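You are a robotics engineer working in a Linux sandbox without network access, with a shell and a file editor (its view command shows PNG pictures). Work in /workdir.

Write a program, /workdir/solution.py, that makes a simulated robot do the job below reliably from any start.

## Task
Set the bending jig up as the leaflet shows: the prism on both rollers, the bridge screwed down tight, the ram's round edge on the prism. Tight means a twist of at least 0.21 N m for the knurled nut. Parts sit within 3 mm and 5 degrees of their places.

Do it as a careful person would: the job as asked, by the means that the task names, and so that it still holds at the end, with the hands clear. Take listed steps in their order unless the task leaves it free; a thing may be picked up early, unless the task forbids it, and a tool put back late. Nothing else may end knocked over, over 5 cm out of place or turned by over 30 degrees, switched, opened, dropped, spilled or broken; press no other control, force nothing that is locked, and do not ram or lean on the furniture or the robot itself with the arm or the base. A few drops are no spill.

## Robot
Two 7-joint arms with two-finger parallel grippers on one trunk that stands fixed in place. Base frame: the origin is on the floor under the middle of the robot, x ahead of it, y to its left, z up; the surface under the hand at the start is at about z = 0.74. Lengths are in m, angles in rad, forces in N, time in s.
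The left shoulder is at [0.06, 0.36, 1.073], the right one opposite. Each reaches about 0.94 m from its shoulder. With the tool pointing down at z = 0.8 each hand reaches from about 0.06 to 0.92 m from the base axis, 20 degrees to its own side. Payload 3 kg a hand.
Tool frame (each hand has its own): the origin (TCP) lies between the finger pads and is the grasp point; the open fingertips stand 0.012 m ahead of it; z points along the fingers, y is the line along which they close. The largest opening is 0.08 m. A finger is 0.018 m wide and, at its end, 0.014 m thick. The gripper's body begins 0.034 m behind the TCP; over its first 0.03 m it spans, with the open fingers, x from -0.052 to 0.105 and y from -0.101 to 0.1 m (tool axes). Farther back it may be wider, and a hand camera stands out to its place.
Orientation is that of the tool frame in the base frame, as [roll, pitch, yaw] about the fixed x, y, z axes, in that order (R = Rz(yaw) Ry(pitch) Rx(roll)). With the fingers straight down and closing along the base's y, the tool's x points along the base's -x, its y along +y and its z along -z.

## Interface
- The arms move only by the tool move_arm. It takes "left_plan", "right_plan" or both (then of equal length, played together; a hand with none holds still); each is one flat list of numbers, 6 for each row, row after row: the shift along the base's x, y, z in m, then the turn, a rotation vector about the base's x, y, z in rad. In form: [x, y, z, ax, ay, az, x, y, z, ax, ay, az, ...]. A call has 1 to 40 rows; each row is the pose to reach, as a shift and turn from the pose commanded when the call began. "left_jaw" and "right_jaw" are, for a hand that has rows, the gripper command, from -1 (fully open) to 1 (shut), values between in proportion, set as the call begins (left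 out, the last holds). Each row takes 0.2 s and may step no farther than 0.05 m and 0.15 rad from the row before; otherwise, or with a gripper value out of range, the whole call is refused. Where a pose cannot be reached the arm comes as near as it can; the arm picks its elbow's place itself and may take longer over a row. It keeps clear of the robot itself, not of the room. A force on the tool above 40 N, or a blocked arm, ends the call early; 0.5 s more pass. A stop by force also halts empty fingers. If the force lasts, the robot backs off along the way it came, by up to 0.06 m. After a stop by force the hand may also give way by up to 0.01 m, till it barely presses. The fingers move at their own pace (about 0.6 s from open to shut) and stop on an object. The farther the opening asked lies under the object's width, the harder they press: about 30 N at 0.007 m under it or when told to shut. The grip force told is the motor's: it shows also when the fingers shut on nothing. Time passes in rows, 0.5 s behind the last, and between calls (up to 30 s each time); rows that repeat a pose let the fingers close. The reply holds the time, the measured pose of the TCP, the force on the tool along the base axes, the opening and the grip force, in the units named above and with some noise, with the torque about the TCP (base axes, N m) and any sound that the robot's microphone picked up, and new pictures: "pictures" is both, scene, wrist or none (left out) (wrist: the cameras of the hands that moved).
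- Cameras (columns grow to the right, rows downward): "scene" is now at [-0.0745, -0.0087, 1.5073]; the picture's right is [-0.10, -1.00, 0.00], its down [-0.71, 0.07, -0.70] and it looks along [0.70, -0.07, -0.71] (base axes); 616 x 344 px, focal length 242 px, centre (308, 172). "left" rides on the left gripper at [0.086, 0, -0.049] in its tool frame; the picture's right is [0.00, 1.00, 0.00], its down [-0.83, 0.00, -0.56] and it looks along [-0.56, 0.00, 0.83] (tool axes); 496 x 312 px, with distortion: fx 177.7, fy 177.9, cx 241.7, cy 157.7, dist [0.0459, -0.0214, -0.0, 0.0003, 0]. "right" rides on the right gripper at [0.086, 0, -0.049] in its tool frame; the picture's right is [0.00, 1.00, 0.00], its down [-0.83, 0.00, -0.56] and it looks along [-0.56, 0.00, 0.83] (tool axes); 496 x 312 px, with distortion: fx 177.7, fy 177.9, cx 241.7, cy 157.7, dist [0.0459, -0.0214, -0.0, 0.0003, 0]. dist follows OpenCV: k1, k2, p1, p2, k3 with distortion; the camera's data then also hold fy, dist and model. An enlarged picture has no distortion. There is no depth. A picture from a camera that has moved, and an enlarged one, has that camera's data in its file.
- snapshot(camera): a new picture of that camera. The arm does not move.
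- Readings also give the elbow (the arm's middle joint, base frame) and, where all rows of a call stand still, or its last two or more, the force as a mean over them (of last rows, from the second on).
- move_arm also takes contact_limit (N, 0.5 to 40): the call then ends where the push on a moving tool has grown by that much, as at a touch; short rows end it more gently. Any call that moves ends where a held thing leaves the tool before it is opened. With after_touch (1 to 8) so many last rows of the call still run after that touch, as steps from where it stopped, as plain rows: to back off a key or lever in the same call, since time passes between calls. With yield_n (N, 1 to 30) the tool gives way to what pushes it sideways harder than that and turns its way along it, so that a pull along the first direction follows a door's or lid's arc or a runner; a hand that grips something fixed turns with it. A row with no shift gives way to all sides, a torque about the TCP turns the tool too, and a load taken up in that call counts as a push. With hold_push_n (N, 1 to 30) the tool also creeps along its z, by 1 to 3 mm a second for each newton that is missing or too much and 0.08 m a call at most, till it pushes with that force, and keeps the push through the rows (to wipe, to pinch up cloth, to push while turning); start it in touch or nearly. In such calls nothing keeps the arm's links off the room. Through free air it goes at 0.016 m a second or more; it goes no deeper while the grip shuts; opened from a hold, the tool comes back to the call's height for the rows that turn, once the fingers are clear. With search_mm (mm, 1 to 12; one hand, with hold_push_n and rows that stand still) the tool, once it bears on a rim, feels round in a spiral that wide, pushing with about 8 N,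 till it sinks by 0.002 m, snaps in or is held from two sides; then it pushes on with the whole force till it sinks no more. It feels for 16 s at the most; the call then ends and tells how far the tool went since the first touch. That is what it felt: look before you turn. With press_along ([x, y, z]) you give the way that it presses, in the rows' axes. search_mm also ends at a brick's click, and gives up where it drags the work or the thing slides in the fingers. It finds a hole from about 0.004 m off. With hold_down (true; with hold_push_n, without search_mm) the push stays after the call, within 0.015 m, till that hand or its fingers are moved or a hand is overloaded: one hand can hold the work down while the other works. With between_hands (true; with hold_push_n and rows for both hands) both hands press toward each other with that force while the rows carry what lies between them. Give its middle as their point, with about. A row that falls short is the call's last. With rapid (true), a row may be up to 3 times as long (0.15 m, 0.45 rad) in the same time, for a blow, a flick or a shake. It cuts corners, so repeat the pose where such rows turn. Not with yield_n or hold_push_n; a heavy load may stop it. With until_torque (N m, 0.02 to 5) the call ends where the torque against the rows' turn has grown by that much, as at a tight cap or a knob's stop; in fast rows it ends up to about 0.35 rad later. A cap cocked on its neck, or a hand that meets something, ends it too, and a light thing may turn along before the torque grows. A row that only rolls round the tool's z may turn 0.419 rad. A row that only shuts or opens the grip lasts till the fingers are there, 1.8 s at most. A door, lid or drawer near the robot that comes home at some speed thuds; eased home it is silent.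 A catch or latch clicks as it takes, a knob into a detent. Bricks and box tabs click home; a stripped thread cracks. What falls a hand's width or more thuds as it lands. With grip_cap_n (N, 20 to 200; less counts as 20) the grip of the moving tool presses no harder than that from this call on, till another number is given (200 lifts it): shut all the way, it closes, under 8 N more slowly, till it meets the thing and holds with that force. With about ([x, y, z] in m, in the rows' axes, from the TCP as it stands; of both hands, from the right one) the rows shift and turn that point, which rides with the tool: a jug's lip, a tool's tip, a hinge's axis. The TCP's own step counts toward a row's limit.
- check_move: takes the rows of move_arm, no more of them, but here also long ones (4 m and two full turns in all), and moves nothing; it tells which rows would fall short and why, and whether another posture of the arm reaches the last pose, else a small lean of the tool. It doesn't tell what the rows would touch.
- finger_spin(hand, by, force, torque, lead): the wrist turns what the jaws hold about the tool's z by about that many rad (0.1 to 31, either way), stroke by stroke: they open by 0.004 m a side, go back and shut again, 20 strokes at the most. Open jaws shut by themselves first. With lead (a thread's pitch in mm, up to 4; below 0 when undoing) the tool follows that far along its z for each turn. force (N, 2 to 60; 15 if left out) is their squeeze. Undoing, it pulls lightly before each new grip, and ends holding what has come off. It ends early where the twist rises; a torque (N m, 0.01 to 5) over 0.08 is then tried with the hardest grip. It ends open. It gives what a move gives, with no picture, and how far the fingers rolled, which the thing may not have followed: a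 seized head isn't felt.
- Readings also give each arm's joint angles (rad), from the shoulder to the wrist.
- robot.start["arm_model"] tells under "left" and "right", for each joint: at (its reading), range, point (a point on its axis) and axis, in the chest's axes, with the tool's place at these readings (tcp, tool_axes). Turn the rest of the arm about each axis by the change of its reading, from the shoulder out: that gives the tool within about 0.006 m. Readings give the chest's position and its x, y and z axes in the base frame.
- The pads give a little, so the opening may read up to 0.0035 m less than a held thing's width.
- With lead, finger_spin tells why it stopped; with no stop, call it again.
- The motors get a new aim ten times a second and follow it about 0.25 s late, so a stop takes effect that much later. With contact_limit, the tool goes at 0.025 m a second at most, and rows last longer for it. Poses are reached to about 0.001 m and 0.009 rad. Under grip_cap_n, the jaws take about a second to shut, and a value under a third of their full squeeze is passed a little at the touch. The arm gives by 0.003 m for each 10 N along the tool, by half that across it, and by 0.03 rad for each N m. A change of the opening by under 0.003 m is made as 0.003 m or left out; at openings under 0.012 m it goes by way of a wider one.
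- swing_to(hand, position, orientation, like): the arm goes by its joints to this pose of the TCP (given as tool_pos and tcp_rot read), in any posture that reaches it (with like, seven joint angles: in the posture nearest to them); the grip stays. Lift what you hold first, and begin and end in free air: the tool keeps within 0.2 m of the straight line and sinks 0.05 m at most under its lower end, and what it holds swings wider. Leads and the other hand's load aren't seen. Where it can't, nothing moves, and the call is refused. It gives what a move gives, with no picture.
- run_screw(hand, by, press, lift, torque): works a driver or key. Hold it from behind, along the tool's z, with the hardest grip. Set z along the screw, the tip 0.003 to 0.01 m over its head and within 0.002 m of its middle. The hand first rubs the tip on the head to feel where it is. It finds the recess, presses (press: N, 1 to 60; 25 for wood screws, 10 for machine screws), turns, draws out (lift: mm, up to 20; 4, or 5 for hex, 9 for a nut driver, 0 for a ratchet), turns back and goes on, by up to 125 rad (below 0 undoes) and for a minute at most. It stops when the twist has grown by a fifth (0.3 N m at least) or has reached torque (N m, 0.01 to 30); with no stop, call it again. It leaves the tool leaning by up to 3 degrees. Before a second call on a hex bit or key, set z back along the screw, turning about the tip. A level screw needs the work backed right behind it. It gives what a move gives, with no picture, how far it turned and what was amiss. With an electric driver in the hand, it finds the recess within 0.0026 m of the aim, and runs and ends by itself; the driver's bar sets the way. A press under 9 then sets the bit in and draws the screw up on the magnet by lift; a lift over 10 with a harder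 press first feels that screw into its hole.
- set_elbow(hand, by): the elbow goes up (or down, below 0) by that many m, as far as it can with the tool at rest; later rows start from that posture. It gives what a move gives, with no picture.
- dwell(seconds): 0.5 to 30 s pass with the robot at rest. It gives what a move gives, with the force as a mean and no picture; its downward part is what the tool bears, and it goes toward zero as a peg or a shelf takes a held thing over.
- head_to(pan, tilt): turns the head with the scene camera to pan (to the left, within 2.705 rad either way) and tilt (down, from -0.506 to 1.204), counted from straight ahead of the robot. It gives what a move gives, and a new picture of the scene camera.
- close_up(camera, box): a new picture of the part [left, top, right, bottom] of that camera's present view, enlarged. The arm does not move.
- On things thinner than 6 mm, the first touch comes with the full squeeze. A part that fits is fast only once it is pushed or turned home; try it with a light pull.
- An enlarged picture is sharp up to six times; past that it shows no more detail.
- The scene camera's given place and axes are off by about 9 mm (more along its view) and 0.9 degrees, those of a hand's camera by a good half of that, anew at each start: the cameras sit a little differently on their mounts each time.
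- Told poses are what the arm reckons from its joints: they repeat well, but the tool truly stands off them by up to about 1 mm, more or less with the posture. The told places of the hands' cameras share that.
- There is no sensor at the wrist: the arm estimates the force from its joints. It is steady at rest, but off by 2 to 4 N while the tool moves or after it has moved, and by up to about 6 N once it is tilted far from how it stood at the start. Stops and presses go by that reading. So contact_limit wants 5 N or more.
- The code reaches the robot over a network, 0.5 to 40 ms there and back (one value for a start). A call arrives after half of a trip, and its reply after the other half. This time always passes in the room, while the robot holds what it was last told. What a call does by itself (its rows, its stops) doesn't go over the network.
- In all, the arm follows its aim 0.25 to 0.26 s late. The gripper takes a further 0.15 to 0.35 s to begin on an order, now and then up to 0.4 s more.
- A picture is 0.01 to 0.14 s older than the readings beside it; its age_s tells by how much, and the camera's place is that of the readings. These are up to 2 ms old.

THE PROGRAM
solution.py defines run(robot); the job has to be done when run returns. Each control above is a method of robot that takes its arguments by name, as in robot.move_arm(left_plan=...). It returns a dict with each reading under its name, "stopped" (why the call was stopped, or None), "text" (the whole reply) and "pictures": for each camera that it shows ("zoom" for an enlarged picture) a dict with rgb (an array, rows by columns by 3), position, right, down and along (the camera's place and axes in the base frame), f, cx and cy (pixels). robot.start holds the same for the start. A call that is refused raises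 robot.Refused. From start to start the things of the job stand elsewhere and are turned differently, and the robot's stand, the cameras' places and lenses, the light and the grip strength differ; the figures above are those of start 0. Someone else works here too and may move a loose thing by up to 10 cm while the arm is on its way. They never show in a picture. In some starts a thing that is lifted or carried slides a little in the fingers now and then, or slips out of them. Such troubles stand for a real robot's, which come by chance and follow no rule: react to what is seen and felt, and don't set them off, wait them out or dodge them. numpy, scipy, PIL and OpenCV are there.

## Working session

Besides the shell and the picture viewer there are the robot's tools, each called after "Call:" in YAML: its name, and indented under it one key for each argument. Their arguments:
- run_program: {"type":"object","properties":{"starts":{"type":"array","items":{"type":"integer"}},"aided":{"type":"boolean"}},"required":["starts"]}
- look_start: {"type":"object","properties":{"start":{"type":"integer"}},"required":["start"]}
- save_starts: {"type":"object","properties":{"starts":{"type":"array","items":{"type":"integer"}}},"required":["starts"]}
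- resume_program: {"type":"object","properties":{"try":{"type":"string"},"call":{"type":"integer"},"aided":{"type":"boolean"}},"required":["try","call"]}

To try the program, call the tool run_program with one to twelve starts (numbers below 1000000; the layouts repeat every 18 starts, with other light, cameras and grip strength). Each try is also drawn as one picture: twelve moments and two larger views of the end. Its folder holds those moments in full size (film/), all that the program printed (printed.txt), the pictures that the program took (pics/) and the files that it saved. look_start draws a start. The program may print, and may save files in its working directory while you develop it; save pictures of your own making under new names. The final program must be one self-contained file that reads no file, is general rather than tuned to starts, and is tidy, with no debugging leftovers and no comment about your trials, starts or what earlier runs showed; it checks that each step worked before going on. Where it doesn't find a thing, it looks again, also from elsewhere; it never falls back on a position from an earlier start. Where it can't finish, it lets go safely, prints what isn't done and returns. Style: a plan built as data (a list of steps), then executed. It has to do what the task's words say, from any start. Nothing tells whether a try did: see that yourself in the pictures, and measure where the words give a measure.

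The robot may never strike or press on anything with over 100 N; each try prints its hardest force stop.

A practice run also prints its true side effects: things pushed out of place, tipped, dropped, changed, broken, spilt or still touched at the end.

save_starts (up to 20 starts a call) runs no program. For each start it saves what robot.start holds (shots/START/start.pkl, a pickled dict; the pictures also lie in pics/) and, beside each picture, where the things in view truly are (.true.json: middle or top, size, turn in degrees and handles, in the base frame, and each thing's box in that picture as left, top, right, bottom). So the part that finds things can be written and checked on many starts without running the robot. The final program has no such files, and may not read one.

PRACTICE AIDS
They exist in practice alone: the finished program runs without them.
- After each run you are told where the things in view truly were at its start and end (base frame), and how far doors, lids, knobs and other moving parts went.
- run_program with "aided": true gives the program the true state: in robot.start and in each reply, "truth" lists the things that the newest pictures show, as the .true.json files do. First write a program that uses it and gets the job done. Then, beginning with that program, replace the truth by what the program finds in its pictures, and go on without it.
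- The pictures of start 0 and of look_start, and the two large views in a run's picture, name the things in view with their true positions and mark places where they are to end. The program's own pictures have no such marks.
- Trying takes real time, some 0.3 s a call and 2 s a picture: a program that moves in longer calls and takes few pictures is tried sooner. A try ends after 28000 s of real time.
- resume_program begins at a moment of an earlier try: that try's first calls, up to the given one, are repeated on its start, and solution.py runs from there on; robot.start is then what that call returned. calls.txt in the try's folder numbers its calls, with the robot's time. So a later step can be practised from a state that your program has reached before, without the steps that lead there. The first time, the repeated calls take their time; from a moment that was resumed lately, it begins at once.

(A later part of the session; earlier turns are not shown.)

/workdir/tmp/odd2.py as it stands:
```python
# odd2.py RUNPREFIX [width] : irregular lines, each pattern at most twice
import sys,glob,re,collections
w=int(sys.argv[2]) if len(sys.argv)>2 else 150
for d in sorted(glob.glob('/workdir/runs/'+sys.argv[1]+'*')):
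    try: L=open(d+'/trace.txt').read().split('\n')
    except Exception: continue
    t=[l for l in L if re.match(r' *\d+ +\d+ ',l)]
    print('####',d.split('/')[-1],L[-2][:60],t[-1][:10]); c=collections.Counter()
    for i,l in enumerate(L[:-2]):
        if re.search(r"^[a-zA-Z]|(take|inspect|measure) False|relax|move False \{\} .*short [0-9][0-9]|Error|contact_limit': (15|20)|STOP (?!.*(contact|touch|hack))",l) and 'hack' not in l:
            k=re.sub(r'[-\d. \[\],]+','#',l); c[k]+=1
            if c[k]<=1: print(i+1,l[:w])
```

```bash
cd /workdir && cat src/c_find.py
```

```text
# ---------------------------------------------------------------- finding things

TINTS = {"table": (0, 0, -0.1), "grey": (0.135, 0.075, -0.1), "dark": (0.115, 0.1, -0.7),
         "wood": (0.31, -0.18, -0.35), "brass": (0.28, -0.42, -0.4), "blue": (-0.1, 0.29, -0.5)}
COLOURS = {"jig": {"dark"}, "leaflet": set(TINTS) - {"table"}, "board": {"wood"}, "holder": {"wood"},
           "prism": {"grey"}, "bridge": {"blue"}, "nut": {"brass"}, "ram": {"grey", "dark"},
           "roller": {"grey", "dark"}, "fingers": {"grey", "dark"}}
ON_TABLE, LOOSE = (0.005, 0.005, 0, 0, 0, 0.15), (0.003, 0.003, 0.003, 0.25, 0.25, 0.25)
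WIDE, MIDDLING = (0.004, 0.003, 0.002, 0.001, 0.0007), (0.003, 0.0015, 0.0007)
LEVELS = 0, 0.0078, 0.0158  # over the table: the board's floor, and its ribs or the jig's plate
CLOSE = (0.0025, 0.0015, 0.001, 0.0005, 0.0003)


def lying(kind, tilt=0.0, axis=Y):
    """The pose of a thing that is tilted by some degrees, with its middle over the origin and its lowest point at zero."""
    shape, pose = SHAPES[kind], turn(axis, deg(tilt))
    return shift(*-apply(pose, shape.middle)[:2], -apply(pose, shape.vertices)[:, 2].min()) @ pose


class Lie(NamedTuple):
    """A way in which a thing rests."""
    pose: np.ndarray
    yaws: list  # the turns about the vertical that look different
    doubt: float = 0.0  # what speaks against it
    spread: tuple = ON_TABLE


HALF_ROUND, ALL_ROUND = deg(np.arange(0, 180, 7.5)), deg(np.arange(0, 360, 7.5))
LIES = {kind: [Lie(lying(kind), HALF_ROUND)] for kind in SHAPES}
LIES["leaflet"] = [Lie(lying("leaflet"), deg(np.arange(45, 136, 3)))]
LIES["board"] = [Lie(lying("board"), ALL_ROUND)]
LIES["bridge"] += [Lie(lying("bridge", 90), HALF_ROUND, 0.05)]
LIES["ram"] = [Lie(lying("ram", 84.4), ALL_ROUND), Lie(lying("ram", 90, X), ALL_ROUND, 0.12)]
LIES["nut"] = [Lie(lying("nut"), [0.0]), Lie(lying("nut", 180), [0.0], 0.03), Lie(lying("nut", 90), ALL_ROUND[::2], 0.03)]
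LIES["nut"] += [Lie(lying("nut", tilt), ALL_ROUND[::2], 0.08, LOOSE) for tilt in (25, 50, 155)]


def around(point, reach):
    return np.array([point[:2] - reach, point[:2] + reach])


class Chart:
    """A view's colours laid out on a level plane."""

    def __init__(self, view, z, area, step):
        self.eye, self.z, self.low, self.step = view.pose[:3, 3], z, area[0], step
        x, y = np.meshgrid(*(np.arange(a, b, step) for a, b in area.T))
        self.points = np.dstack([x, y, np.full_like(x, z)])
        pixels = view.project(self.points)
        self.seen = view.inside(pixels, 1)
        off = (view.tints(pixels)[:, :, None] - np.array(list(TINTS.values()))) / (0.05, 0.05, 0.22)
        likely = np.exp(-0.5 * np.minimum((off ** 2).sum(axis=-1), 100))
        self.shares = dict(zip(TINTS, np.moveaxis(likely / likely.sum(axis=-1, keepdims=True), -1, 0) * self.seen))

    def cover(self, thing, floor, ceiling, low, size):
        """The cells that a thing covers as seen from the eye, counting what of it lies between two heights."""
        mask = np.zeros(size, np.float32)
        for tips in thing.shape.tips:
            p = apply(thing.pose, tips)
            if p[:, 2].max() > floor:
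                drop = self.eye[2] - np.clip(p[:, 2:], floor, min(ceiling, self.eye[2] - 0.005))
                flat = self.eye[:2] + (p[:, :2] - self.eye[:2]) * (self.eye[2] - self.z) / drop
                cells = np.clip((flat - low) / self.step, -3e4, 3e4)
                cv2.fillConvexPoly(mask, cv2.convexHull(np.int32(cells * 16)), 1, shift=4)
        return mask

    def template(self, thing, low, size):
        """Weights that give one for the thing's colour all within its silhouette and none on the rim round it."""
        bottom = thing.hull[:, 2].min()
        floor = thing.middle[2] if thing.kind in ("ram", "roller") else bottom
        inside = self.cover(thing, floor, bottom + 0.042 if thing.kind in ("jig", "leaflet") else np.inf, low, size)
        rim = cv2.dilate(inside, np.ones((9, 9))) - inside
        return inside / max(inside.sum(), 1) - rim / max(rim.sum(), 1)

    def evidence(self, kind, screens):
        """How surely each cell has the colour of a kind, and the same with the hidden cells left open."""
        def covered(screen, floor, margin):
            kernel = np.ones((2 * margin + 1,) * 2)
            return cv2.dilate(self.cover(screen, floor, np.inf, self.low, self.seen.shape), kernel) > 0

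        shares, hidden = {colour: self.shares[colour] for colour in COLOURS[kind]}, ~self.seen
        for screen in screens:
            hidden |= covered(screen, self.z, 1)
            floors = dict.fromkeys(COLOURS[screen.kind], 0) | ({"grey": LEVEL + 0.02} if screen.kind == "jig" else {})
            for colour in shares.keys() & floors:
                shares[colour] = shares[colour] * ~covered(screen, floors[colour], round(0.003 / self.step))
        share = sum(shares.values())
        return np.float32(share), np.float32(np.maximum(share, 0.4 * hidden))


def cell_size(thing):
    return np.clip(np.sqrt(np.sort(np.ptp(thing.shape.bounds, axis=0))[1:].prod()) / 24, 0.0012, 0.005)


def table_top(view):
    """The low and high corners of the table's top, within the arms' range."""
    chart = Chart(view, LEVEL, RANGE, 0.008)
    green = cv2.morphologyEx(np.uint8(chart.shares["table"] > 0.5), cv2.MORPH_OPEN, np.ones((7, 7)))
    return np.percentile(chart.points[green > 0][:, :2], [2, 98], axis=0)


def matches(view, kind, lie, area, screens):
    """Poses of a thing on the table whose silhouette fits the view's colours."""
    thing = Thing(kind, SHAPES[kind], shift(z=LEVEL) @ lie.pose)
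    span, step = np.ptp(thing.hull, axis=0), cell_size(thing)
    chart = Chart(view, min(thing.middle[2], LEVEL + 0.02), area, step)
    share, evidence = chart.evidence(kind, screens)
    half = int((0.55 * np.hypot(*span[:2]) + min(span[2], 0.04)) / step) + 5
    play, found = int(0.4 * span[:2].max() / step) + 2, []
    padded = cv2.copyMakeBorder(evidence, *[half + play] * 4, cv2.BORDER_CONSTANT, value=0.4)
    mass = cv2.GaussianBlur(share, (0, 0), 0.3 * np.sqrt(span[0] * span[1]) / step)
    for _ in range(8):
        _, peak, _, (i, j) = cv2.minMaxLoc(mass)
        if peak < 0.15:
            break
        cv2.circle(mass, (i, j), int(0.6 * span[:2].max() / step), 0, -1)
        seed, window, row = chart.points[j, i, :2], padded[j:, i:][:2 * (half + play) + 1, :2 * (half + play) + 1], []
        for yaw in lie.yaws:
            pose = shift(*seed) @ turn(Z, yaw) @ thing.pose
            template = chart.template(thing.at(pose), seed - half * step, (2 * half + 1,) * 2)
            _, score, _, at = cv2.minMaxLoc(cv2.matchTemplate(window, template, cv2.TM_CCORR))
            row.append((score, thing.at(shift(*(np.array(at) - play) * step) @ pose)))
        peaks = [m for k, m in enumerate(row) if m[0] >= max(0.25, *(row[(k + d) % len(row)][0] for d in range(-2, 3)))]
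        found += [match for _, match in sorted(peaks, key=lambda m: -m[0])[:4]]
    return found


def likeness(view, thing, others):
    """How well the colours in and round a thing's silhouette bear it out, up to one."""
    area = around(thing.middle, 0.6 * np.linalg.norm(np.ptp(thing.shape.bounds, axis=0)) + 0.03)
    chart = Chart(view, min(thing.middle[2], thing.hull[:, 2].min() + 0.02), area, cell_size(thing))
    evidence = chart.evidence(thing.kind, others + view.hand)[1]
    return float((chart.template(thing, chart.low, evidence.shape) * evidence).sum())


def settle(thing, eye, others):
    """A part moved along the line of sight to each level that could bear it, with what speaks against that."""
    stands, way, found = [other for other in others if other.kind in ("board", "jig")], eye - thing.middle, []
    if thing.kind not in HANDLING or not stands:
        return [(0.0, thing)]
    for height in LEVELS:
        moved = thing.at(frame(way * (LEVEL + height - thing.bottom) / way[2]) @ thing.pose)
        skin = apply(moved.pose, thing.shape.skin)
        sole = skin[skin[:, 2] < moved.bottom + 0.0012]
        borne, sunk = (np.min([s.distance(sole + z * Z) for s in stands], axis=0) < 0 for z in (-0.002, 0.002))
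        if (borne.any() or not height) and sunk.mean() < 0.7:
            found.append((0.08 * (sunk.mean() > 0.1), moved))
    return found


def refine(thing, views, others, spread, starts=1, about=None, widths=MIDDLING, marks=(), least=0.2):
    """Fits a thing, and marks that go with it, to the views from some starts within the spread; gives the supports."""
    pairs = [(view, mark, others + view.hand) for view in views for mark in (thing, *marks)]
    freedom = Freedom(thing, spread, frame(thing.middle) if about is None else about)
    return best_fit(pairs, freedom, starts, widths, least)


def search(view, kind, others, area, guesses=()):
    """The things of a kind that a view shows in an area, each with a merit up to two, the likeliest first."""
    found, tries = [], [(guess.at(guess.pose), -0.06 * bool(guess.views), ON_TABLE) for guess in guesses]
    for lie in LIES[kind]:
        for thing in matches(view, kind, lie, area, others + view.hand):
            tries += [(moved, lie.doubt + doubt, lie.spread) for doubt, moved in settle(thing, view.pose[:3, 3], others)]
    for thing, doubt, spread in tries:
        support = refine(thing, [view], others, spread, 3)[0]
        found.append((support + likeness(view, thing, others) - doubt, thing))
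    found.sort(key=lambda m: -m[0])
    size = np.ptp(SHAPES[kind].bounds, axis=0).max()
    return [(merit, t) for k, (merit, t) in enumerate(found)
            if all(np.linalg.norm(t.middle - u.middle) > 0.6 * size for _, u in found[:k])]


def calibrate(views, jig, others):
    """Finds how a camera sits; a hand's goes by its pads, and also tells where the jig stands. Gives the supports."""
    mount, pads, sightings = views[0].mount, [(view, part, ()) for view in views for part in view.hand[:1]], []
    freedoms = [Freedom(mount, (0.009, 0.009, 0.02, 0.02, 0.02, 0.02))]
    if pads:
        best_fit(pads, Freedom(mount, (0.008, 0.008, 0.014, 0, 0, 0.01)), 30, WIDE)
        freedoms = [Freedom(mount, (0.0006, 0.0006, 0.0006, 0.012, 0.012, 0.012), inv(CAMERA)),
                    Freedom(jig, (0.02, 0.02, 0, 0, 0, 0.05))]
    for view in views:
        for _, seen in search(view, "jig", others, around(jig.place, 0.17))[:1]:
            seen.pose = aligned("jig", seen.pose, jig.pose)
            if refine(seen, [view], others, (0.006, 0.006, 0.012, 0.015, 0.015, 0.08), 8, widths=WIDE)[0] > 0.55:
                sightings.append((view, view.project(seen.hull) / view.focal))
    if not sightings:
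        return [0.0]

    def misses(value):
        for freedom, part in zip(freedoms, np.split(value, [6])):
            freedom.set(part)
        return np.concatenate([value] + [(v.project(jig.hull) / v.focal - p).ravel() / 0.001 for v, p in sightings])

    misses(least_squares(misses, np.concatenate([f.value for f in freedoms]), loss="soft_l1").x)
    edges = fit([(view, jig, others + view.hand) for view in views] + 4 * pads, freedoms, CLOSE)
    return supports(edges[:len(views)])
```

```bash
cd /workdir && cat src/e_choose.py
```

```text
# ---------------------------------------------------------------- choosing grips

HOVER, LONGEST = 0.07, 0.712


class Grip(NamedTuple):
    arm: Arm
    part: Thing
    pose: np.ndarray  # of the tool, in the part's frame
    width: float
    opening: float = 0.0
    goal: np.ndarray = None  # the part's pose when it is let go
    bears: bool = False  # whether shut fingers press on the part's top

    @property
    def grasp(self):
        return self.part.pose @ self.pose


@lru_cache
def grip_poses(kind, rough):
    """Poses of the tool in a part's frame, with their costs and the part's widths; rough ones only serve to move it."""
    handling, poses, costs, widths = HANDLING[kind], [], [], []
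    sits = list(itertools.product((0, -8, 8) if rough else (0,), (0, 0.002, 0.004)))
    backs = [turn(X, deg(roll)) @ shift(z=-handling.back - more) for roll, more in sits]
    for (point, axis, width), sign in itertools.product(handling.holds + handling.makeshifts * rough, (1, -1)):
        z = unit(np.cross(axis, Y)) if abs(axis @ Y) < 0.9 else -Z
        approaches = frame(point, np.column_stack([np.cross(sign * axis, z), sign * axis, z])) @ spins(Y, 5)
        poses.append(products(approaches, backs))
        off_middle = 600 * np.linalg.norm(point - SHAPES[kind].middle)
        costs += [off_middle + abs(roll) + 3000 * more for roll, more in sits] * len(approaches)
        widths += [width] * len(poses[-1])
    return np.vstack(poses), np.array(costs), np.array(widths)


def pinches(grip):
    """Whether both pads come down far enough beside the part to take it."""
    x, y, z = apply(inv(grip.pose), grip.part.shape.skin).T
    y = y[(np.abs(x) < 0.0075) & (z < 0.0095) & (z > -0.0055)]
    return len(y) > 0 and min(y.max(), -y.min()) > 0.44 * grip.width


def awkwardness(arm, poses, steepest=53):
    """A cost for each of some poses of the tool: its lean in degrees, with more for a long reach or a far turn."""
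    lean = np.degrees(np.arccos(np.clip(-poses[:, 2, 2], -1, 1)))
    span, way = arm.chain.span(poses), poses[:, :3, 3] - arm.chain.shoulder
    outward = (unit(way[:, :2]) * poses[:, :2, 0]).sum(axis=1)
    cost = lean * (1 if steepest < 60 else 0.2) + 400 * np.maximum(span - 0.67, 0) + 8 * (1 + outward)
    return np.where((lean < steepest) & (span < LONGEST), cost - 30 * arm.side * way[:, 1], np.inf)


def placing_costs(arm, load, goals):
    """The ram is taken lying, and so is stood upright with the hand about level."""
    return awkwardness(arm, goals @ inv(load.pose), 112 if load.kind == "ram" and goals[0, 2, 2] > 0.99 else 53)


def placings(arm, load, width, goals, skip=(), least=0.001):
    """Each (cost, number) of a goal at which the hand has room to let go of its load, the cheapest first."""
    costs = placing_costs(arm, load, goals)
    for k in np.argsort(costs)[:16]:
        if np.isfinite(costs[k]):
            room = arm.room.clearance(goals[k] @ inv(load.pose), arm.parts(width + 0.008), skip, 0.004)
            if room > least:
                yield costs[k] + 3000 * (0.004 - room), k


def arrives(arm, q, start, end, rise, parts):
    """The joints with which the arm gets from a pose of the tool to over another and down to it, or None."""
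    over = shift(z=rise) @ end
    for posture, pose in ((q, start), arm.chain.eased(q, start)):
        way = posture is not None and route(arm.room, arm.chain, posture, pose, over, parts)
        there = arm.room.follow(arm.chain, way[1], line(over, end, 0.02)) if way else None
        if there is not None:
            return there
    return None


def open_above(grip):
    """Whether the open hand can come straight down on the part."""
    poses, hand = line(shift(z=HOVER) @ grip.grasp, grip.grasp, 0.012), grip.arm.parts(grip.opening)
    return all(grip.arm.room.clearance(T, hand, most=0.002) > 0.0008 for T in poses)


def workable(grip, rise):
    """Whether the arm can come down on the part, and then bring it to its goal."""
    arm, over = grip.arm, shift(z=HOVER) @ grip.grasp
    q = arrives(arm, arm.q, arm.pose, grip.grasp, HOVER, arm.parts(grip.opening)) if open_above(grip) else None
    q = None if q is None else arm.chain.solve(q, over)
    if q is None:
        return False
    things, arm.room.things = arm.room.things, arm.room.besides(grip.part)
    q = arrives(arm, q, over, grip.goal @ grip.pose, rise, arm.parts(grip.width, grip.part.at(inv(grip.pose))))
    arm.room.things = things
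    return q is not None


def choose_grip(arms, parts, goals, rise, rough=False):
    """The best way to take one of the parts and bring it to one of the goals, or None."""
    options, order = [], itertools.count()
    for arm, part in itertools.product(arms, parts):
        poses, costs, widths = grip_poses(part.kind, rough)
        grasps = part.pose @ poses
        lowest = grasps[:, 2, 3] + 0.012 * grasps[:, 2, 2] - np.abs(grasps[:, 2, 0]) * 0.0088
        lowest -= np.abs(grasps[:, 2, 1]) * (widths / 2 + 0.019)
        lifts = np.maximum(LEVEL + 0.0014 - lowest, 0)
        grasps[:, 2, 3] += lifts
        poses = inv(part.pose) @ grasps
        astray = np.minimum(np.linalg.norm(grasps[:, :3, :3] - arm.pose[:3, :3], axis=(1, 2)), 1)
        hovering = np.linalg.norm(arm.pose[:3, 3] - part.middle) < 2 * HOVER
        costs = costs + awkwardness(arm, grasps) + 3000 * lifts + (20 * astray if hovering else 25)
        for balk in arm.room.balks:
            off = grasps - balk
            costs += 80 * np.maximum(1 - np.linalg.norm(off * (1, 1, 1, 40), axis=(1, 2)), 0)
        for k in np.flatnonzero(np.isfinite(costs) & (lifts < (0.009 if rough and part.kind == "nut" else 0.0005))):
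            least = placing_costs(arm, part.at(inv(poses[k])), goals).min()
            if np.isfinite(least):
                options.append((costs[k] + least, next(order), costs[k], Grip(arm, part, poses[k], widths[k])))
    heapq.heapify(options)
    patience = 60
    while options and patience:
        _, _, cost, grip = heapq.heappop(options)
        if grip.goal is not None:
            if workable(grip, rise):
                return grip
            patience -= 1
        elif pinches(grip):
            arm = grip.arm
            room, opening = max(((arm.room.clearance(grip.grasp, arm.parts(opening), most=0.004), opening)
                                 for opening in grip.width + np.array([0.02, 0.01])), key=lambda o: o[0] + 0.1 * o[1])
            cost += 3000 * (0.004 - room) + 500 * (grip.width + 0.02 - opening)
            ends = placings(arm, grip.part.at(inv(grip.pose)), grip.width, goals, [grip.part])
            for more, k in itertools.islice(ends, 2 * int(room > 0.0012)):
                heapq.heappush(options, (cost + more, next(order), cost, grip._replace(opening=opening, goal=goals[k])))
    return None


def free_spot(room, part):
    """A point of the table that is free and near at hand."""
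    low, high = np.maximum(room.area[0] + 0.1, (0.42, -0.34)), np.minimum(room.area[1] - 0.1, (0.64, 0.34))
    spots = corners(np.arange(low[0], high[0], 0.02), np.arange(low[1], high[1], 0.02), (LEVEL,))
    space = np.min([thing.distance(spots + 0.01 * Z) for thing in room.besides(part)], axis=0)
    return spots[np.argmax(np.minimum(space, 0.13) - 0.1 * np.linalg.norm(spots - part.middle, axis=1))]


def free_poses(room, part):
    """Poses of a part on a free spot; an overturned nut is given a quarter turn."""
    yaws, lie = np.arange(0, 360, 15), LIES[part.kind][0].pose
    if part.kind == "ram":
        yaws = np.arange(90, 271, 15)
    elif part.kind == "nut" and part.pose[2, 2] < 0.9:
        lie = lying("nut", 103 if part.pose[2, 2] < -0.5 else 18)  # so far over that it falls the rest of the way
    lies = frame(free_spot(room, part)) @ np.array([turn(Z, deg(yaw)) for yaw in yaws]) @ lie
    return products(lies, HANDLING[part.kind].alike if lie[2, 2] < 0.99 or part.kind == "roller" else [np.eye(4)])


def as_held(arm):
    """Poses of a hand's load on a free spot, however it lies, for which the fingers point straight down."""
    depth = max(apply(arm.load.pose, arm.load.shape.vertices)[:, 2].max(), 0.0135)
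    spot = free_spot(arm.room, arm.load.at(arm.pose @ arm.load.pose))
    return frame(spot + depth * Z) @ spins(Z, 15) @ DOWN @ arm.load.pose


def slides(arms, part):
    """Shifts along the table that bring a part, past all else, nearer and into the open; the best first."""
    room, options = arms[0].room, []

    def cramp(point):
        reach = min(np.linalg.norm((point - arm.chain.shoulder)[:2]) for arm in arms)
        tall = [thing.kind in ("jig", "leaflet") for thing in room.besides(part)]
        space = np.array([thing.distance(point[None])[0] for thing in room.besides(part)])
        return 2 * max(reach - 0.76, 0) + np.maximum(np.where(tall, 0.11, 0.06) - space, 0).sum()

    for angle in deg(np.arange(0, 360, 15)):
        for length in np.arange(0.01, 0.2, 0.01):
            way = length * rot(angle * Z)[:, 0]
            if room.clearance(frame(way + 0.007 * Z), [part], [part], 0.006) < min(0.005, length / 8):
                break
            gain = cramp(part.middle) - cramp(part.middle + way) - 0.15 * length
            options += [(gain, way)] if gain > 0.005 and length > 0.025 else []
    return [way for _, way in sorted(options, key=lambda option: -option[0])]


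def choose_push(arms, part, points, ways, margin=0.003):
    """A way to set the lowest edge of the shut fingers on one of the points and move it one of the ways, or None."""
    room, options, starts = arms[0].room, [], []

    def passes(arm, poses):
        return all(room.clearance(T, arm.parts(0), [part], 0.004) > margin for T in poses)

    for point in points:
        poses = np.array([tool_pose(point, yaw, pitch * Y) @ shift(0.0088 * np.sign(pitch), 0, -0.012)
                          for yaw in deg(np.arange(0, 360, 15)) for pitch in deg(np.arange(-45, 46, 5))])
        off_middle = 300 * np.linalg.norm((point - part.middle)[:2])
        options += [(cost + off_middle, arm, pose) for arm in arms for cost, pose in zip(awkwardness(arm, poses), poses)]
    for cost, arm, pose in sorted(options, key=lambda option: option[0]):
        grip = Grip(arm, part, inv(part.pose) @ pose, 0.0)
        if len(starts) > 8 or not ways or not np.isfinite(cost):
            break
        if passes(arm, [pose] + line(pose, frame(ways[0]) @ pose, 0.01) * (len(ways) == 1)) and open_above(grip):
            q = arrives(arm, arm.q, arm.pose, pose, HOVER, arm.parts(0))
            starts += [(grip, q)] * (q is not None)
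    for way, (grip, q) in itertools.product(ways, starts):
        poses = line(grip.grasp, frame(way) @ grip.grasp, 0.015)
        if passes(grip.arm, poses) and room.follow(grip.arm.chain, q, poses) is not None:
            return grip._replace(goal=frame(way) @ part.pose)
    return None


def choose_slide(arms, part):
    """A way to bear on a part's top and draw it to a better place, or None."""
    skin = apply(part.pose, part.shape.skin)
    tops = [np.r_[point[:2], skin[np.linalg.norm((skin - point)[:, :2], axis=1) < 0.016, 2].max() + 0.002]
            for point in apply(part.pose, HANDLING[part.kind].presses)]
    flat = part.bottom < LEVEL + (0.021 if on_plate(arms[0].room, part) else 0.003)
    grip = choose_push(arms, part, tops, slides(arms, part) if flat else [])
    return grip and grip._replace(bears=True)


def on_plate(room, part):
    return (np.abs(apply(inv(room.jig.pose), part.middle)) < (0.095, 0.065, 0.03)).all()


def choose_draw(arms, part):
    """A way to draw a roller off the jig's plate between a saddle and the posts, or to roll it into that lane."""
    jig, draws, rolls = arms[0].room.jig.pose, [], []
    if part.kind != "roller" or not on_plate(arms[0].room, part):
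        return None
    tops = apply(part.pose, corners((0,), np.linspace(-0.024, 0.024, 5), (0.005,))) + 0.008 * Z
    for x, y, z in sorted(apply(inv(jig), tops), key=lambda top: top[1]):
        off = np.copysign(SPAN_X / 2, x) - x
        aside = np.clip(off, -0.003, 0.003)
        draws += [((x + aside, y, z), (off - aside, end - y, 0)) for end in (-0.095, -0.07) if y - end > 0.02]
        rolls += [(k, abs(off), (x - k * aside, y, z), (3.5 * aside, 0, 0)) for k in (2, 1) if abs(off) > 0.003]
    for point, way in draws + [roll[2:] for roll in sorted(rolls, reverse=True)]:
        if grip := choose_push(arms, part, [apply(jig, point)], [jig[:3, :3] @ way], 0.003 if way[1] else 0.001):
            return grip._replace(bears=True)
    return None


def choose_shove(arms, part):
    """A way to push a roller along the channel between the board's ribs till its end stands out, or None."""
    for board in arms[0].room.loose("board"):
        x, y, _ = apply(inv(board.pose), part.middle)
        inside = part.kind == "roller" and abs(x) < 0.062 and abs(y - CHANNEL_Y) < 0.019
        for side in sorted((-1, 1), key=lambda side: -side * x) * int(inside):
            start = apply(board.pose, (x - 0.05 * side, CHANNEL_Y, 0.0112))
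            if grip := choose_push(arms, part, [start], [(0.075 * side - x) * board.pose[:3, 0]]):
                return grip
    return None


def choose_nudge(arms, part):
    """A way to push a part from the side toward where it has room, so that it falls if it's on edge; or None."""
    room, skin = arms[0].room, apply(part.pose, part.shape.skin)
    spot, low, top = free_spot(room, part), part.bottom, skin[:, 2].max()

    def cramp(way):
        space = min(thing.distance(skin + 0.03 * way).min() for thing in room.besides(part))
        return 0.3 * np.linalg.norm(part.middle + 0.03 * way - spot) - min(space, 0.05)

    across = unit(part.pose[:3, :3] @ THIN[part.kind] * (1, 1, 0)) if on_edge(part) else X
    for way in sorted(spins(Z, 180 if on_edge(part) else 30)[:, :3, :3] @ across, key=cramp)[:4 * (not part.aloft)]:
        back = ((part.middle - skin) @ way).max() + 0.02
        start = np.r_[(part.middle - back * way)[:2], max(top - 0.011, low + 0.003)]
        if grip := choose_push(arms, part, [start], [0.05 * way + 0.009 * on_edge(part) * Z]):
            return grip
    return None
```

```bash
cd /workdir && python3 tmp/odd2.py 043_start2 200 | head -60; ls runs | tail -12
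```

```text
#### 043_start2 Not done: lay the left roller in its saddle; take the hands   306  594 
54    [88 t=176] STOP stopped in row 9 (left hand): the force on the tool changed by as much as was asked; the c
63 lay the left roller in its saddle: the roller isn't where it was
92 lay the left roller in its saddle: no roller is in sight
95  186  372   relax [ 0.686 -0.136  0.054  2.484  0.009  0.794  0.731] wanted [ 0.69 -0.14  0.05  2.48  0.01  0.79  0.73] 
134    [266 t=519] STOP stopped in row 9 (right hand): the arm was blocked; the commanded pose is now the measured
135  266  519  move False {} rows 14 at [410.8, -297.0, 1018.7] yaw 0 lean 0 short 203.2 mm 0.01 F [ 1.7 -0.2 -0.8] T [0.1  0.32 0.11] q [ 1.05 -0.79 -0.85  2.7  -0.64  1.11  0.68] 
136 lay the left roller in its saddle: the right arm stopped on its way (stopped in row 9 (right hand): the arm was blocked; the commanded pose is now the measured one)
138    [267 t=521] STOP stopped in row 3 (right hand): the arm was blocked (forearm on something outside); the com
140 lay the left roller in its saddle: the right arm stopped on its way (stopped in row 3 (right hand): the arm was blocked (forearm on something outside); the commanded pose is now the measured one)
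143 let go and take the hands clear: the right arm stopped on its way (stopped in row 4 (right hand): the arm was blocked; the commanded pose is now the measured one)
147 let go and take the hands clear: the right arm stopped on its way (stopped in row 3 (right hand): the arm was blocked (forearm on something outside); the commanded pose is now the measured one)
039_start144
040_start144
041_start144
042_start144
043_start0
043_start10
043_start2
043_start3
043_start4
043_start6
043_start7
043_start9
```

```bash
cd /workdir && sed -n 50,160p runs/043_start2/trace.txt | cut -c1-260
```

```text
  83  169   measure_jig [0.9, 0.74] d [0.2, 0.2, 1.3, 0.1, 0.1, -0.1] err [0.1, -0.7, 1.3] tilt 0 tool [659.0, -9.9, 813.4] yaw 0 lean 0 
  85  171   measure_load [0.98] [1.0, 0.0, 13.2, -127.3, -127.2, 0.1] err [-0.4, -0.1, 1.2] tilt 90 
  85  171   measure_jig [0.9, 0.72] d [0.2, 0.0, 1.4, 0.0, 0.1, -0.1] err [0.1, -0.7, 1.4] tilt 0 tool [658.5, -11.1, 802.4] yaw -0 lean 0 
  86  173  aim [659.0, -10.7, 789.3] yaw -0 lean 0 
   [88 t=176] STOP stopped in row 9 (left hand): the force on the tool changed by as much as was asked; the c
  88  176  move False {'contact_limit': 8.0} rows 9 at [659.0, -11.1, 788.9] yaw -0 lean 0 short 3.7 mm 0.00 F [0.6 0.6 2.2] T [-0.19  0.13  0.08] q [ 0.92  0.92 -0.45  1.51  0.49  0.81  0.28] 
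  88  176 insert [659.0, -11.1, 788.9] yaw -0 lean 0 F [0.6 0.6 2.2] 
  93  181  measure_jig [0.8, 0.94] d [0.0, 0.1, 1.1, 0.2, 0.1, -0.0] err [-0.1, -0.5, 1.1] tilt 0 tool [658.5, -10.9, 838.8] yaw -0 lean 1 
  93  181  misfit 1.0 mm 1.4 deg [-0.2 -0.2  1. ] sup [0.9, 0.84] 
  93  181 inspect True  
  93  181 ===== lay the left roller in its saddle
  93  181 choose_grip NONE 
  93  181 study > 
lay the left roller in its saddle: the roller isn't where it was
  95  187 recover > 
  98  193  check_jig [0.8] jig [659.4, 40.1, 810.0] yaw -90 tilt 0 err [1.4, 0.1, 0.0] tilt 0 
 125  248  survey 
      board [613.9, 262.3, 750.0] yaw -105 tilt 0 err [1.9, 1.3, 0.0] tilt 0
      holder [693.0, -251.9, 754.0] yaw 89 tilt 0 err [0.0, -1.9, 0.0] tilt 0
      prism [431.1, -92.9, 760.0] yaw 49 tilt 0 err [0.1, 2.1, 0.0] tilt 0
      bridge [566.3, -286.8, 749.0] yaw 115 tilt 0 err [-0.7, -0.8, 0.0] tilt 0
      ram [722.0, -159.5, 749.7] yaw -151 tilt 84 err [-0.0, -1.5, -0.3] tilt 84
      nut [639.1, -97.7, 747.5] yaw 0 tilt 0 err [0.1, -0.7, 0.5] tilt 0
      nut [654.7, 330.3, 752.3] yaw 61 tilt 54 err [2.7, 1.3, 0.3] tilt 53
      roller [626.9, 137.2, 745.0] yaw 90 tilt 0 err [-18.1, 69.2, -18.0] tilt 90 (cpu 28)
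 125  248 recover done (cpu 32)
 125  248 ===== lay the left roller in its saddle
 125  248 choose_grip NONE 
 125  248 study > 
lay the left roller in its saddle: the roller isn't where it was
 128  257 recover > 
 131  264  check_jig [0.81] jig [659.4, 40.1, 810.0] yaw -90 tilt 0 err [1.4, 0.1, 0.0] tilt 0 
 163  325  survey 
      board [614.0, 262.8, 750.0] yaw -105 tilt 0 err [2.0, 1.8, 0.0] tilt 0
      holder [693.1, -252.1, 754.0] yaw 89 tilt 0 err [0.1, -2.1, 0.0] tilt 0
      prism [430.4, -93.7, 760.0] yaw 49 tilt 0 err [-0.6, 1.3, 0.0] tilt 0
      bridge [566.2, -286.8, 749.0] yaw 115 tilt 0 err [-0.8, -0.8, 0.0] tilt 0
      ram [722.1, -159.5, 749.7] yaw -151 tilt 84 err [0.1, -1.5, -0.3] tilt 84
      nut [638.9, -97.6, 747.5] yaw 0 tilt 0 err [-0.1, -0.6, 0.5] tilt 0
      nut [654.8, 330.2, 752.3] yaw 61 tilt 54 err [2.8, 1.2, 0.3] tilt 53 (cpu 29)
 163  325 recover done (cpu 33)
 163  325 ===== lay the left roller in its saddle
lay the left roller in its saddle: no roller is in sight
 163  325 recover > 
 165  329  check_jig [0.81] jig [659.4, 40.1, 810.0] yaw -90 tilt 0 err [1.4, 0.1, 0.0] tilt 0 
 186  372   relax [ 0.686 -0.136  0.054  2.484  0.009  0.794  0.731] wanted [ 0.69 -0.14  0.05  2.48  0.01  0.79  0.73] 
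 200  392  survey 
      board [613.9, 262.2, 750.0] yaw -105 tilt 0 err [1.9, 1.2, 0.0] tilt 0
      holder [693.1, -252.1, 754.0] yaw 90 tilt 0 err [0.1, -2.1, 0.0] tilt 0
      prism [431.1, -93.2, 760.0] yaw 50 tilt 0 err [0.1, 1.8, 0.0] tilt 0
      bridge [566.2, -286.8, 749.0] yaw 115 tilt 0 err [-0.8, -0.8, 0.0] tilt 0
      ram [722.0, -159.5, 749.7] yaw -151 tilt 84 err [-0.0, -1.5, -0.3] tilt 84
      nut [639.1, -97.6, 747.5] yaw 0 tilt 0 err [0.1, -0.6, 0.5] tilt 0
      nut [655.1, 330.3, 752.3] yaw 61 tilt 54 err [3.1, 1.3, 0.3] tilt 53 (cpu 28)
 200  392 recover done (cpu 31)
 200  392 ===== lay the left roller in its saddle
lay the left roller in its saddle: no roller is in sight
 200  392 recover > 
 202  396  check_jig [0.81] jig [659.4, 40.1, 810.0] yaw -90 tilt 0 err [1.4, 0.1, 0.0] tilt 0 
 234  454  survey 
      board [614.0, 262.8, 750.0] yaw -105 tilt 0 err [2.0, 1.8, 0.0] tilt 0
      holder [693.2, -252.1, 754.0] yaw 90 tilt 0 err [0.2, -2.1, 0.0] tilt 0
      prism [430.6, -93.4, 760.0] yaw 49 tilt 0 err [-0.4, 1.6, 0.0] tilt 0
      bridge [566.0, -286.7, 749.0] yaw 115 tilt 0 err [-1.0, -0.7, 0.0] tilt 0
      ram [721.7, -159.7, 749.7] yaw -151 tilt 84 err [-0.3, -1.7, -0.3] tilt 84
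      nut [639.3, -97.9, 747.5] yaw 0 tilt 0 err [0.3, -0.9, 0.5] tilt 0
      nut [655.1, 330.3, 752.3] yaw 61 tilt 54 err [3.1, 1.3, 0.3] tilt 53 (cpu 28)
 234  454 recover done (cpu 32)
 234  454 ===== lay the left roller in its saddle
lay the left roller in its saddle: no roller is in sight
 234  454 recover > 
 236  459  check_jig [0.83] jig [659.4, 40.1, 810.0] yaw -90 tilt 0 err [1.4, 0.1, 0.0] tilt 0 
 265  516  survey 
      board [614.0, 262.9, 750.0] yaw -105 tilt 0 err [2.0, 1.9, 0.0] tilt 0
      holder [693.2, -252.1, 754.0] yaw 90 tilt 0 err [0.2, -2.1, 0.0] tilt 0
      prism [430.4, -93.6, 760.0] yaw 49 tilt 0 err [-0.6, 1.4, 0.0] tilt 0
      bridge [566.0, -286.8, 749.0] yaw 115 tilt 0 err [-1.0, -0.8, 0.0] tilt 0
      ram [721.9, -159.5, 749.7] yaw -151 tilt 84 err [-0.1, -1.5, -0.3] tilt 84
      nut [639.1, -97.8, 747.5] yaw 0 tilt 0 err [0.1, -0.8, 0.5] tilt 0
      nut [655.1, 330.3, 752.3] yaw 61 tilt 54 err [3.1, 1.3, 0.3] tilt 53 (cpu 27)
 265  516 recover done (cpu 30)
 265  516 ===== lay the left roller in its saddle
lay the left roller in its saddle: no roller is in sight
 265  516 recover > 
   [266 t=519] STOP stopped in row 9 (right hand): the arm was blocked; the commanded pose is now the measured
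 266  519  move False {} rows 14 at [410.8, -297.0, 1018.7] yaw 0 lean 0 short 203.2 mm 0.01 F [ 1.7 -0.2 -0.8] T [0.1  0.32 0.11] q [ 1.05 -0.79 -0.85  2.7  -0.64  1.11  0.68] 
lay the left roller in its saddle: the right arm stopped on its way (stopped in row 9 (right hand): the arm was blocked; the commanded pose is now the measured one)
 266  519 recover > 
   [267 t=521] STOP stopped in row 3 (right hand): the arm was blocked (forearm on something outside); the com
 267  521  move False {} rows 8 at [411.4, -300.8, 1020.2] yaw 0 lean 0 short 199.3 mm 0.01 F [ 1.  -2.  -1.2] T [0.21 0.14 0.02] q [ 1.   -0.76 -0.81  2.7  -0.6   1.1   0.64] 
lay the left roller in its saddle: the right arm stopped on its way (stopped in row 3 (right hand): the arm was blocked (forearm on something outside); the commanded pose is now the measured one)
   [268 t=522] STOP stopped in row 4 (right hand): the arm was blocked; the commanded pose is now the measured
 268  522 move False {} rows 7 at [416.2, -404.4, 1019.4] yaw 0 lean 0 short 95.6 mm 0.01 F [-0.1 -1.3  1.1] T [0.3  0.17 0.02] q [ 0.84 -0.85 -0.93  2.68 -0.71  1.17  0.44] 
let go and take the hands clear: the right arm stopped on its way (stopped in row 4 (right hand): the arm was blocked; the commanded pose is now the measured one)
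 268  522 recover > 
   [269 t=524] STOP stopped in row 3 (right hand): the arm was blocked (forearm on something outside); the com
 269  524  move False {} rows 5 at [416.3, -409.8, 1019.5] yaw 0 lean 0 short 90.2 mm 0.01 F [-0.5 -2.4 -0.3] T [ 0.22 -0.12 -0.01] q [ 0.83 -0.85 -0.93  2.68 -0.71  1.17  0.43] 
let go and take the hands clear: the right arm stopped on its way (stopped in row 3 (right hand): the arm was blocked (forearm on something outside); the commanded pose is now the measured one)
 269  524 recover > 
   [270 t=525] STOP stopped in row 3 (right hand): the arm was blocked; the commanded pose is now the measured
 270  525  move False {} rows 5 at [416.1, -417.6, 1019.3] yaw 0 lean 0 short 82.5 mm 0.01 F [ 0.6 -0.7 -1.1] T [0.18 0.13 0.08] q [ 0.78 -0.82 -0.91  2.68 -0.68  1.14  0.38] 
let go and take the hands clear: the right arm stopped on its way (stopped in row 3 (right hand): the arm was blocked; the commanded pose is now the measured one)
 270  525 recover > 
 272  527  check_jig [0.83] jig [659.4, 40.1, 810.0] yaw -90 tilt 0 err [1.4, 0.1, 0.0] tilt 0 
 291  569   relax [ 0.677 -0.133  0.063  2.478  0.014  0.796  0.726] wanted [ 0.69 -0.13  0.05  2.48  0.01  0.79  0.73] 
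 303  589  survey 
      board [613.9, 262.7, 750.0] yaw -105 tilt 0 err [1.9, 1.7, 0.0] tilt 0
      holder [693.0, -251.9, 754.0] yaw 89 tilt 0 err [0.0, -1.9, 0.0] tilt 0
      prism [431.0, -93.3, 760.0] yaw 50 tilt 0 err [0.0, 1.7, 0.0] tilt 0
      bridge [566.0, -286.8, 749.0] yaw 115 tilt 0 err [-1.0, -0.8, 0.0] tilt 0
      ram [722.0, -159.6, 749.7] yaw -151 tilt 84 err [-0.0, -1.6, -0.3] tilt 84
```

```bash
cd /workdir && ls runs/043_start2 runs/043_start2/film; tail -12 runs/043_start2/calls.txt | cut -c1-300
```

```text
runs/043_start2:
calls.txt
film
film.png
pics
pics.pkl
printed.txt
solution.py
start.pkl
state_000.pkl
state_024.pkl
state_069.pkl
state_093.pkl
state_125.pkl
state_163.pkl
state_200.pkl
state_234.pkl
state_265.pkl
trace.txt

runs/043_start2/film:
00_0s.png
01_29s.png
02_66s.png
03_105s.png
04_133s.png
05_169s.png
06_212s.png
07_257s.png
08_322s.png
09_419s.png
10_509s.png
11_598s.png
297 578.6 s snapshot
298 581.7 s move_arm
299 581.7 s snapshot
300 585.9 s move_arm
301 585.9 s snapshot
302 588.8 s move_arm
303 588.8 s snapshot
304 590.5 s move_arm
305 591.6 s set_elbow
306 594.2 s swing_to
307 594.9 s move_arm
308 598.5 s move_arm
```

```bash
cd /workdir && cat tmp/rp.py | head -80; cat tmp/data.py; cat runs/043_start2/printed.txt | tail -20 | cut -c1-300
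```

```text
# helpers to rebuild views/state from a traced run
from data import *
class Run:
    def __init__(s,name):
        s.d=(glob.glob('/workdir/runs/'+name)+glob.glob('/workdir/runs/'+name+'*'))[0]; s.L=pictures(s.d); s.start=pickle.load(open(s.d+'/start.pkl','rb'))
        R=type('R',(),dict(start=s.start)); s.job=g.Job(R)
    def state(s,n):
        f=[f for f in sorted(glob.glob(s.d+'/state_*.pkl')) if int(f[-7:-4])<n][-1]; S=pickle.load(open(f,'rb')); room=s.job.room; room.things=[]
        for k,p,seat in S[:-1]:
            room.things.append(g.Thing(k,g.SHAPES[k],p) if seat is None else g.Seated(k,room.things[0],seat))
        room.jig=room.things[0] if room.things else None
        for a,(m,j) in zip(s.job.arms,S[-1]): a.camera.mount.pose=m; a.jig=j
        return room
    def view(s,n,gap=None):
        e=s.L[n]
        if e['cam']=='scene': return g.View(e['pic'],s.job.scene.mount)
        a=s.job.arms[g.HANDS.index(e['cam'])]; v=g.View(e['pic'],a.camera.mount); v.tool=v.told@g.inv(g.CAMERA); v.arm=a
        v.hand=[g.Thing('fingers',s,v.tool) for s in (g.finger_shape(gap or 0.08),g.PALM)]; return v
def show(ims,cols=2,w=744):
    ims=[cv2.resize(i,(w,int(w*0.629)),interpolation=cv2.INTER_AREA) for i in ims]
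    while len(ims)%cols: ims.append(ims[0]*0)
    cv2.imwrite('/workdir/tmp/m.png',(np.vstack([np.hstack(ims[i:i+cols]) for i in range(0,len(ims),cols)]))[:,:,::-1])
def ov(v,things,screens=(),text=''):
    im=cv2.resize(v.rgb,None,fx=2,fy=2,interpolation=cv2.INTER_CUBIC)
    for t in things:
        e=g.Edges(v,t,0.001,list(screens)+v.hand,spacing=5)
        if not len(e.points): continue
        w=max(1.2,0.0005/e.scale); wh,wt=e.nearest(e.offsets(),w); ok=(wt>0)&(np.abs(wh)<w)
        for p,o in zip(e.pixels,ok):
            q=(p+.5)*2-.5; cv2.circle(im,(int(q[0]*16),int(q[1]*16)),24,(0,255,0) if o else (255,0,0),-1,cv2.LINE_AA,4)
    cv2.putText(im,str(text),(5,25),0,0.8,(255,255,0),2); return im
def T6(v): v=np.array(v,float); return g.frame(v[:3]/1000,g.rot(np.radians(v[3:])))
import pickle,sys,glob,os
sys.path.insert(0,'/workdir'); sys.path.insert(0,'/workdir/tmp')
import numpy as np, cv2
from dev import *
def rd(f):
    out=[]
    with open(f,'rb') as h:
        while True:
            try: out.append(pickle.load(h))
            except EOFError: return out
G=load(*sorted(glob.glob('/workdir/src/[a-y]_*.py')),'/workdir/tmp/logwrap.py')
g=type('g',(),G)
RUNS=sorted(glob.glob('/workdir/runs/01[56]_start*'))
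SURVEYS=sorted(glob.glob('/workdir/runs/014_start*'))
def get(d):
    st=pickle.load(open(d+'/start.pkl','rb')); L=rd(d+'/pics.pkl')
    things=[G['true_thing'](t) for t in st['truth']]
    return st,L,things
def pv(T): return np.round(np.r_[T[:3,3]*1000,np.degrees(G['rotvec'](T))],2)
import json,re
class Lazy(dict):
    def __missing__(s,k):
        if k!='rgb': raise KeyError(k)
        s[k]=cv2.imread(s['file'])[:,:,::-1].copy(); return s[k]
def pictures(d):
    meta={e['n']:e for e in rd(d+'/pics.pkl')} if os.path.exists(d+'/pics.pkl') else {}
    ns=[int(l.split()[0]) for l in open(d+'/calls.txt') if re.search('snapshot|close_up',l)]
    fs=sorted([f for f in glob.glob(d+'/pics/*.png') if not os.path.basename(f).startswith('000_')],key=lambda f:int(os.path.basename(f).split('_')[0])); out={}
    for n,f in zip(ns,fs):
        p=Lazy(json.load(open(f[:-3]+'json'))); p['file']=f; e=dict(meta.get(n,{}))
        for k in('position','right','down','along'): p[k]=np.array(p[k])
        cam=f[:-4].split('_')[-1]
        if cam=='zoom': cam=e.get('cam') or ('scene' if p['position'][2]>1.4 else last)
        if cam!='scene': last=cam
        e.update(n=n,pic=p,cam=cam); e.setdefault('tag',''); e.setdefault('truth',None); out[n]=e
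    return out
lay the left roller in its saddle: the roller isn't where it was
lay the left roller in its saddle: no roller is in sight
lay the left roller in its saddle: the right arm stopped on its way (stopped in row 9 (right hand): the arm wa
lay the left roller in its saddle: the right arm stopped on its way (stopped in row 3 (right hand): the arm wa
let go and take the hands clear: the right arm stopped on its way (stopped in row 4 (right hand): the arm was 
let go and take the hands clear: the right arm stopped on its way (stopped in row 3 (right hand): the arm was 
let go and take the hands clear: the right arm stopped on its way (stopped in row 3 (right hand): the arm was 
Not done: lay the left roller in its saddle; take the hands clear
```

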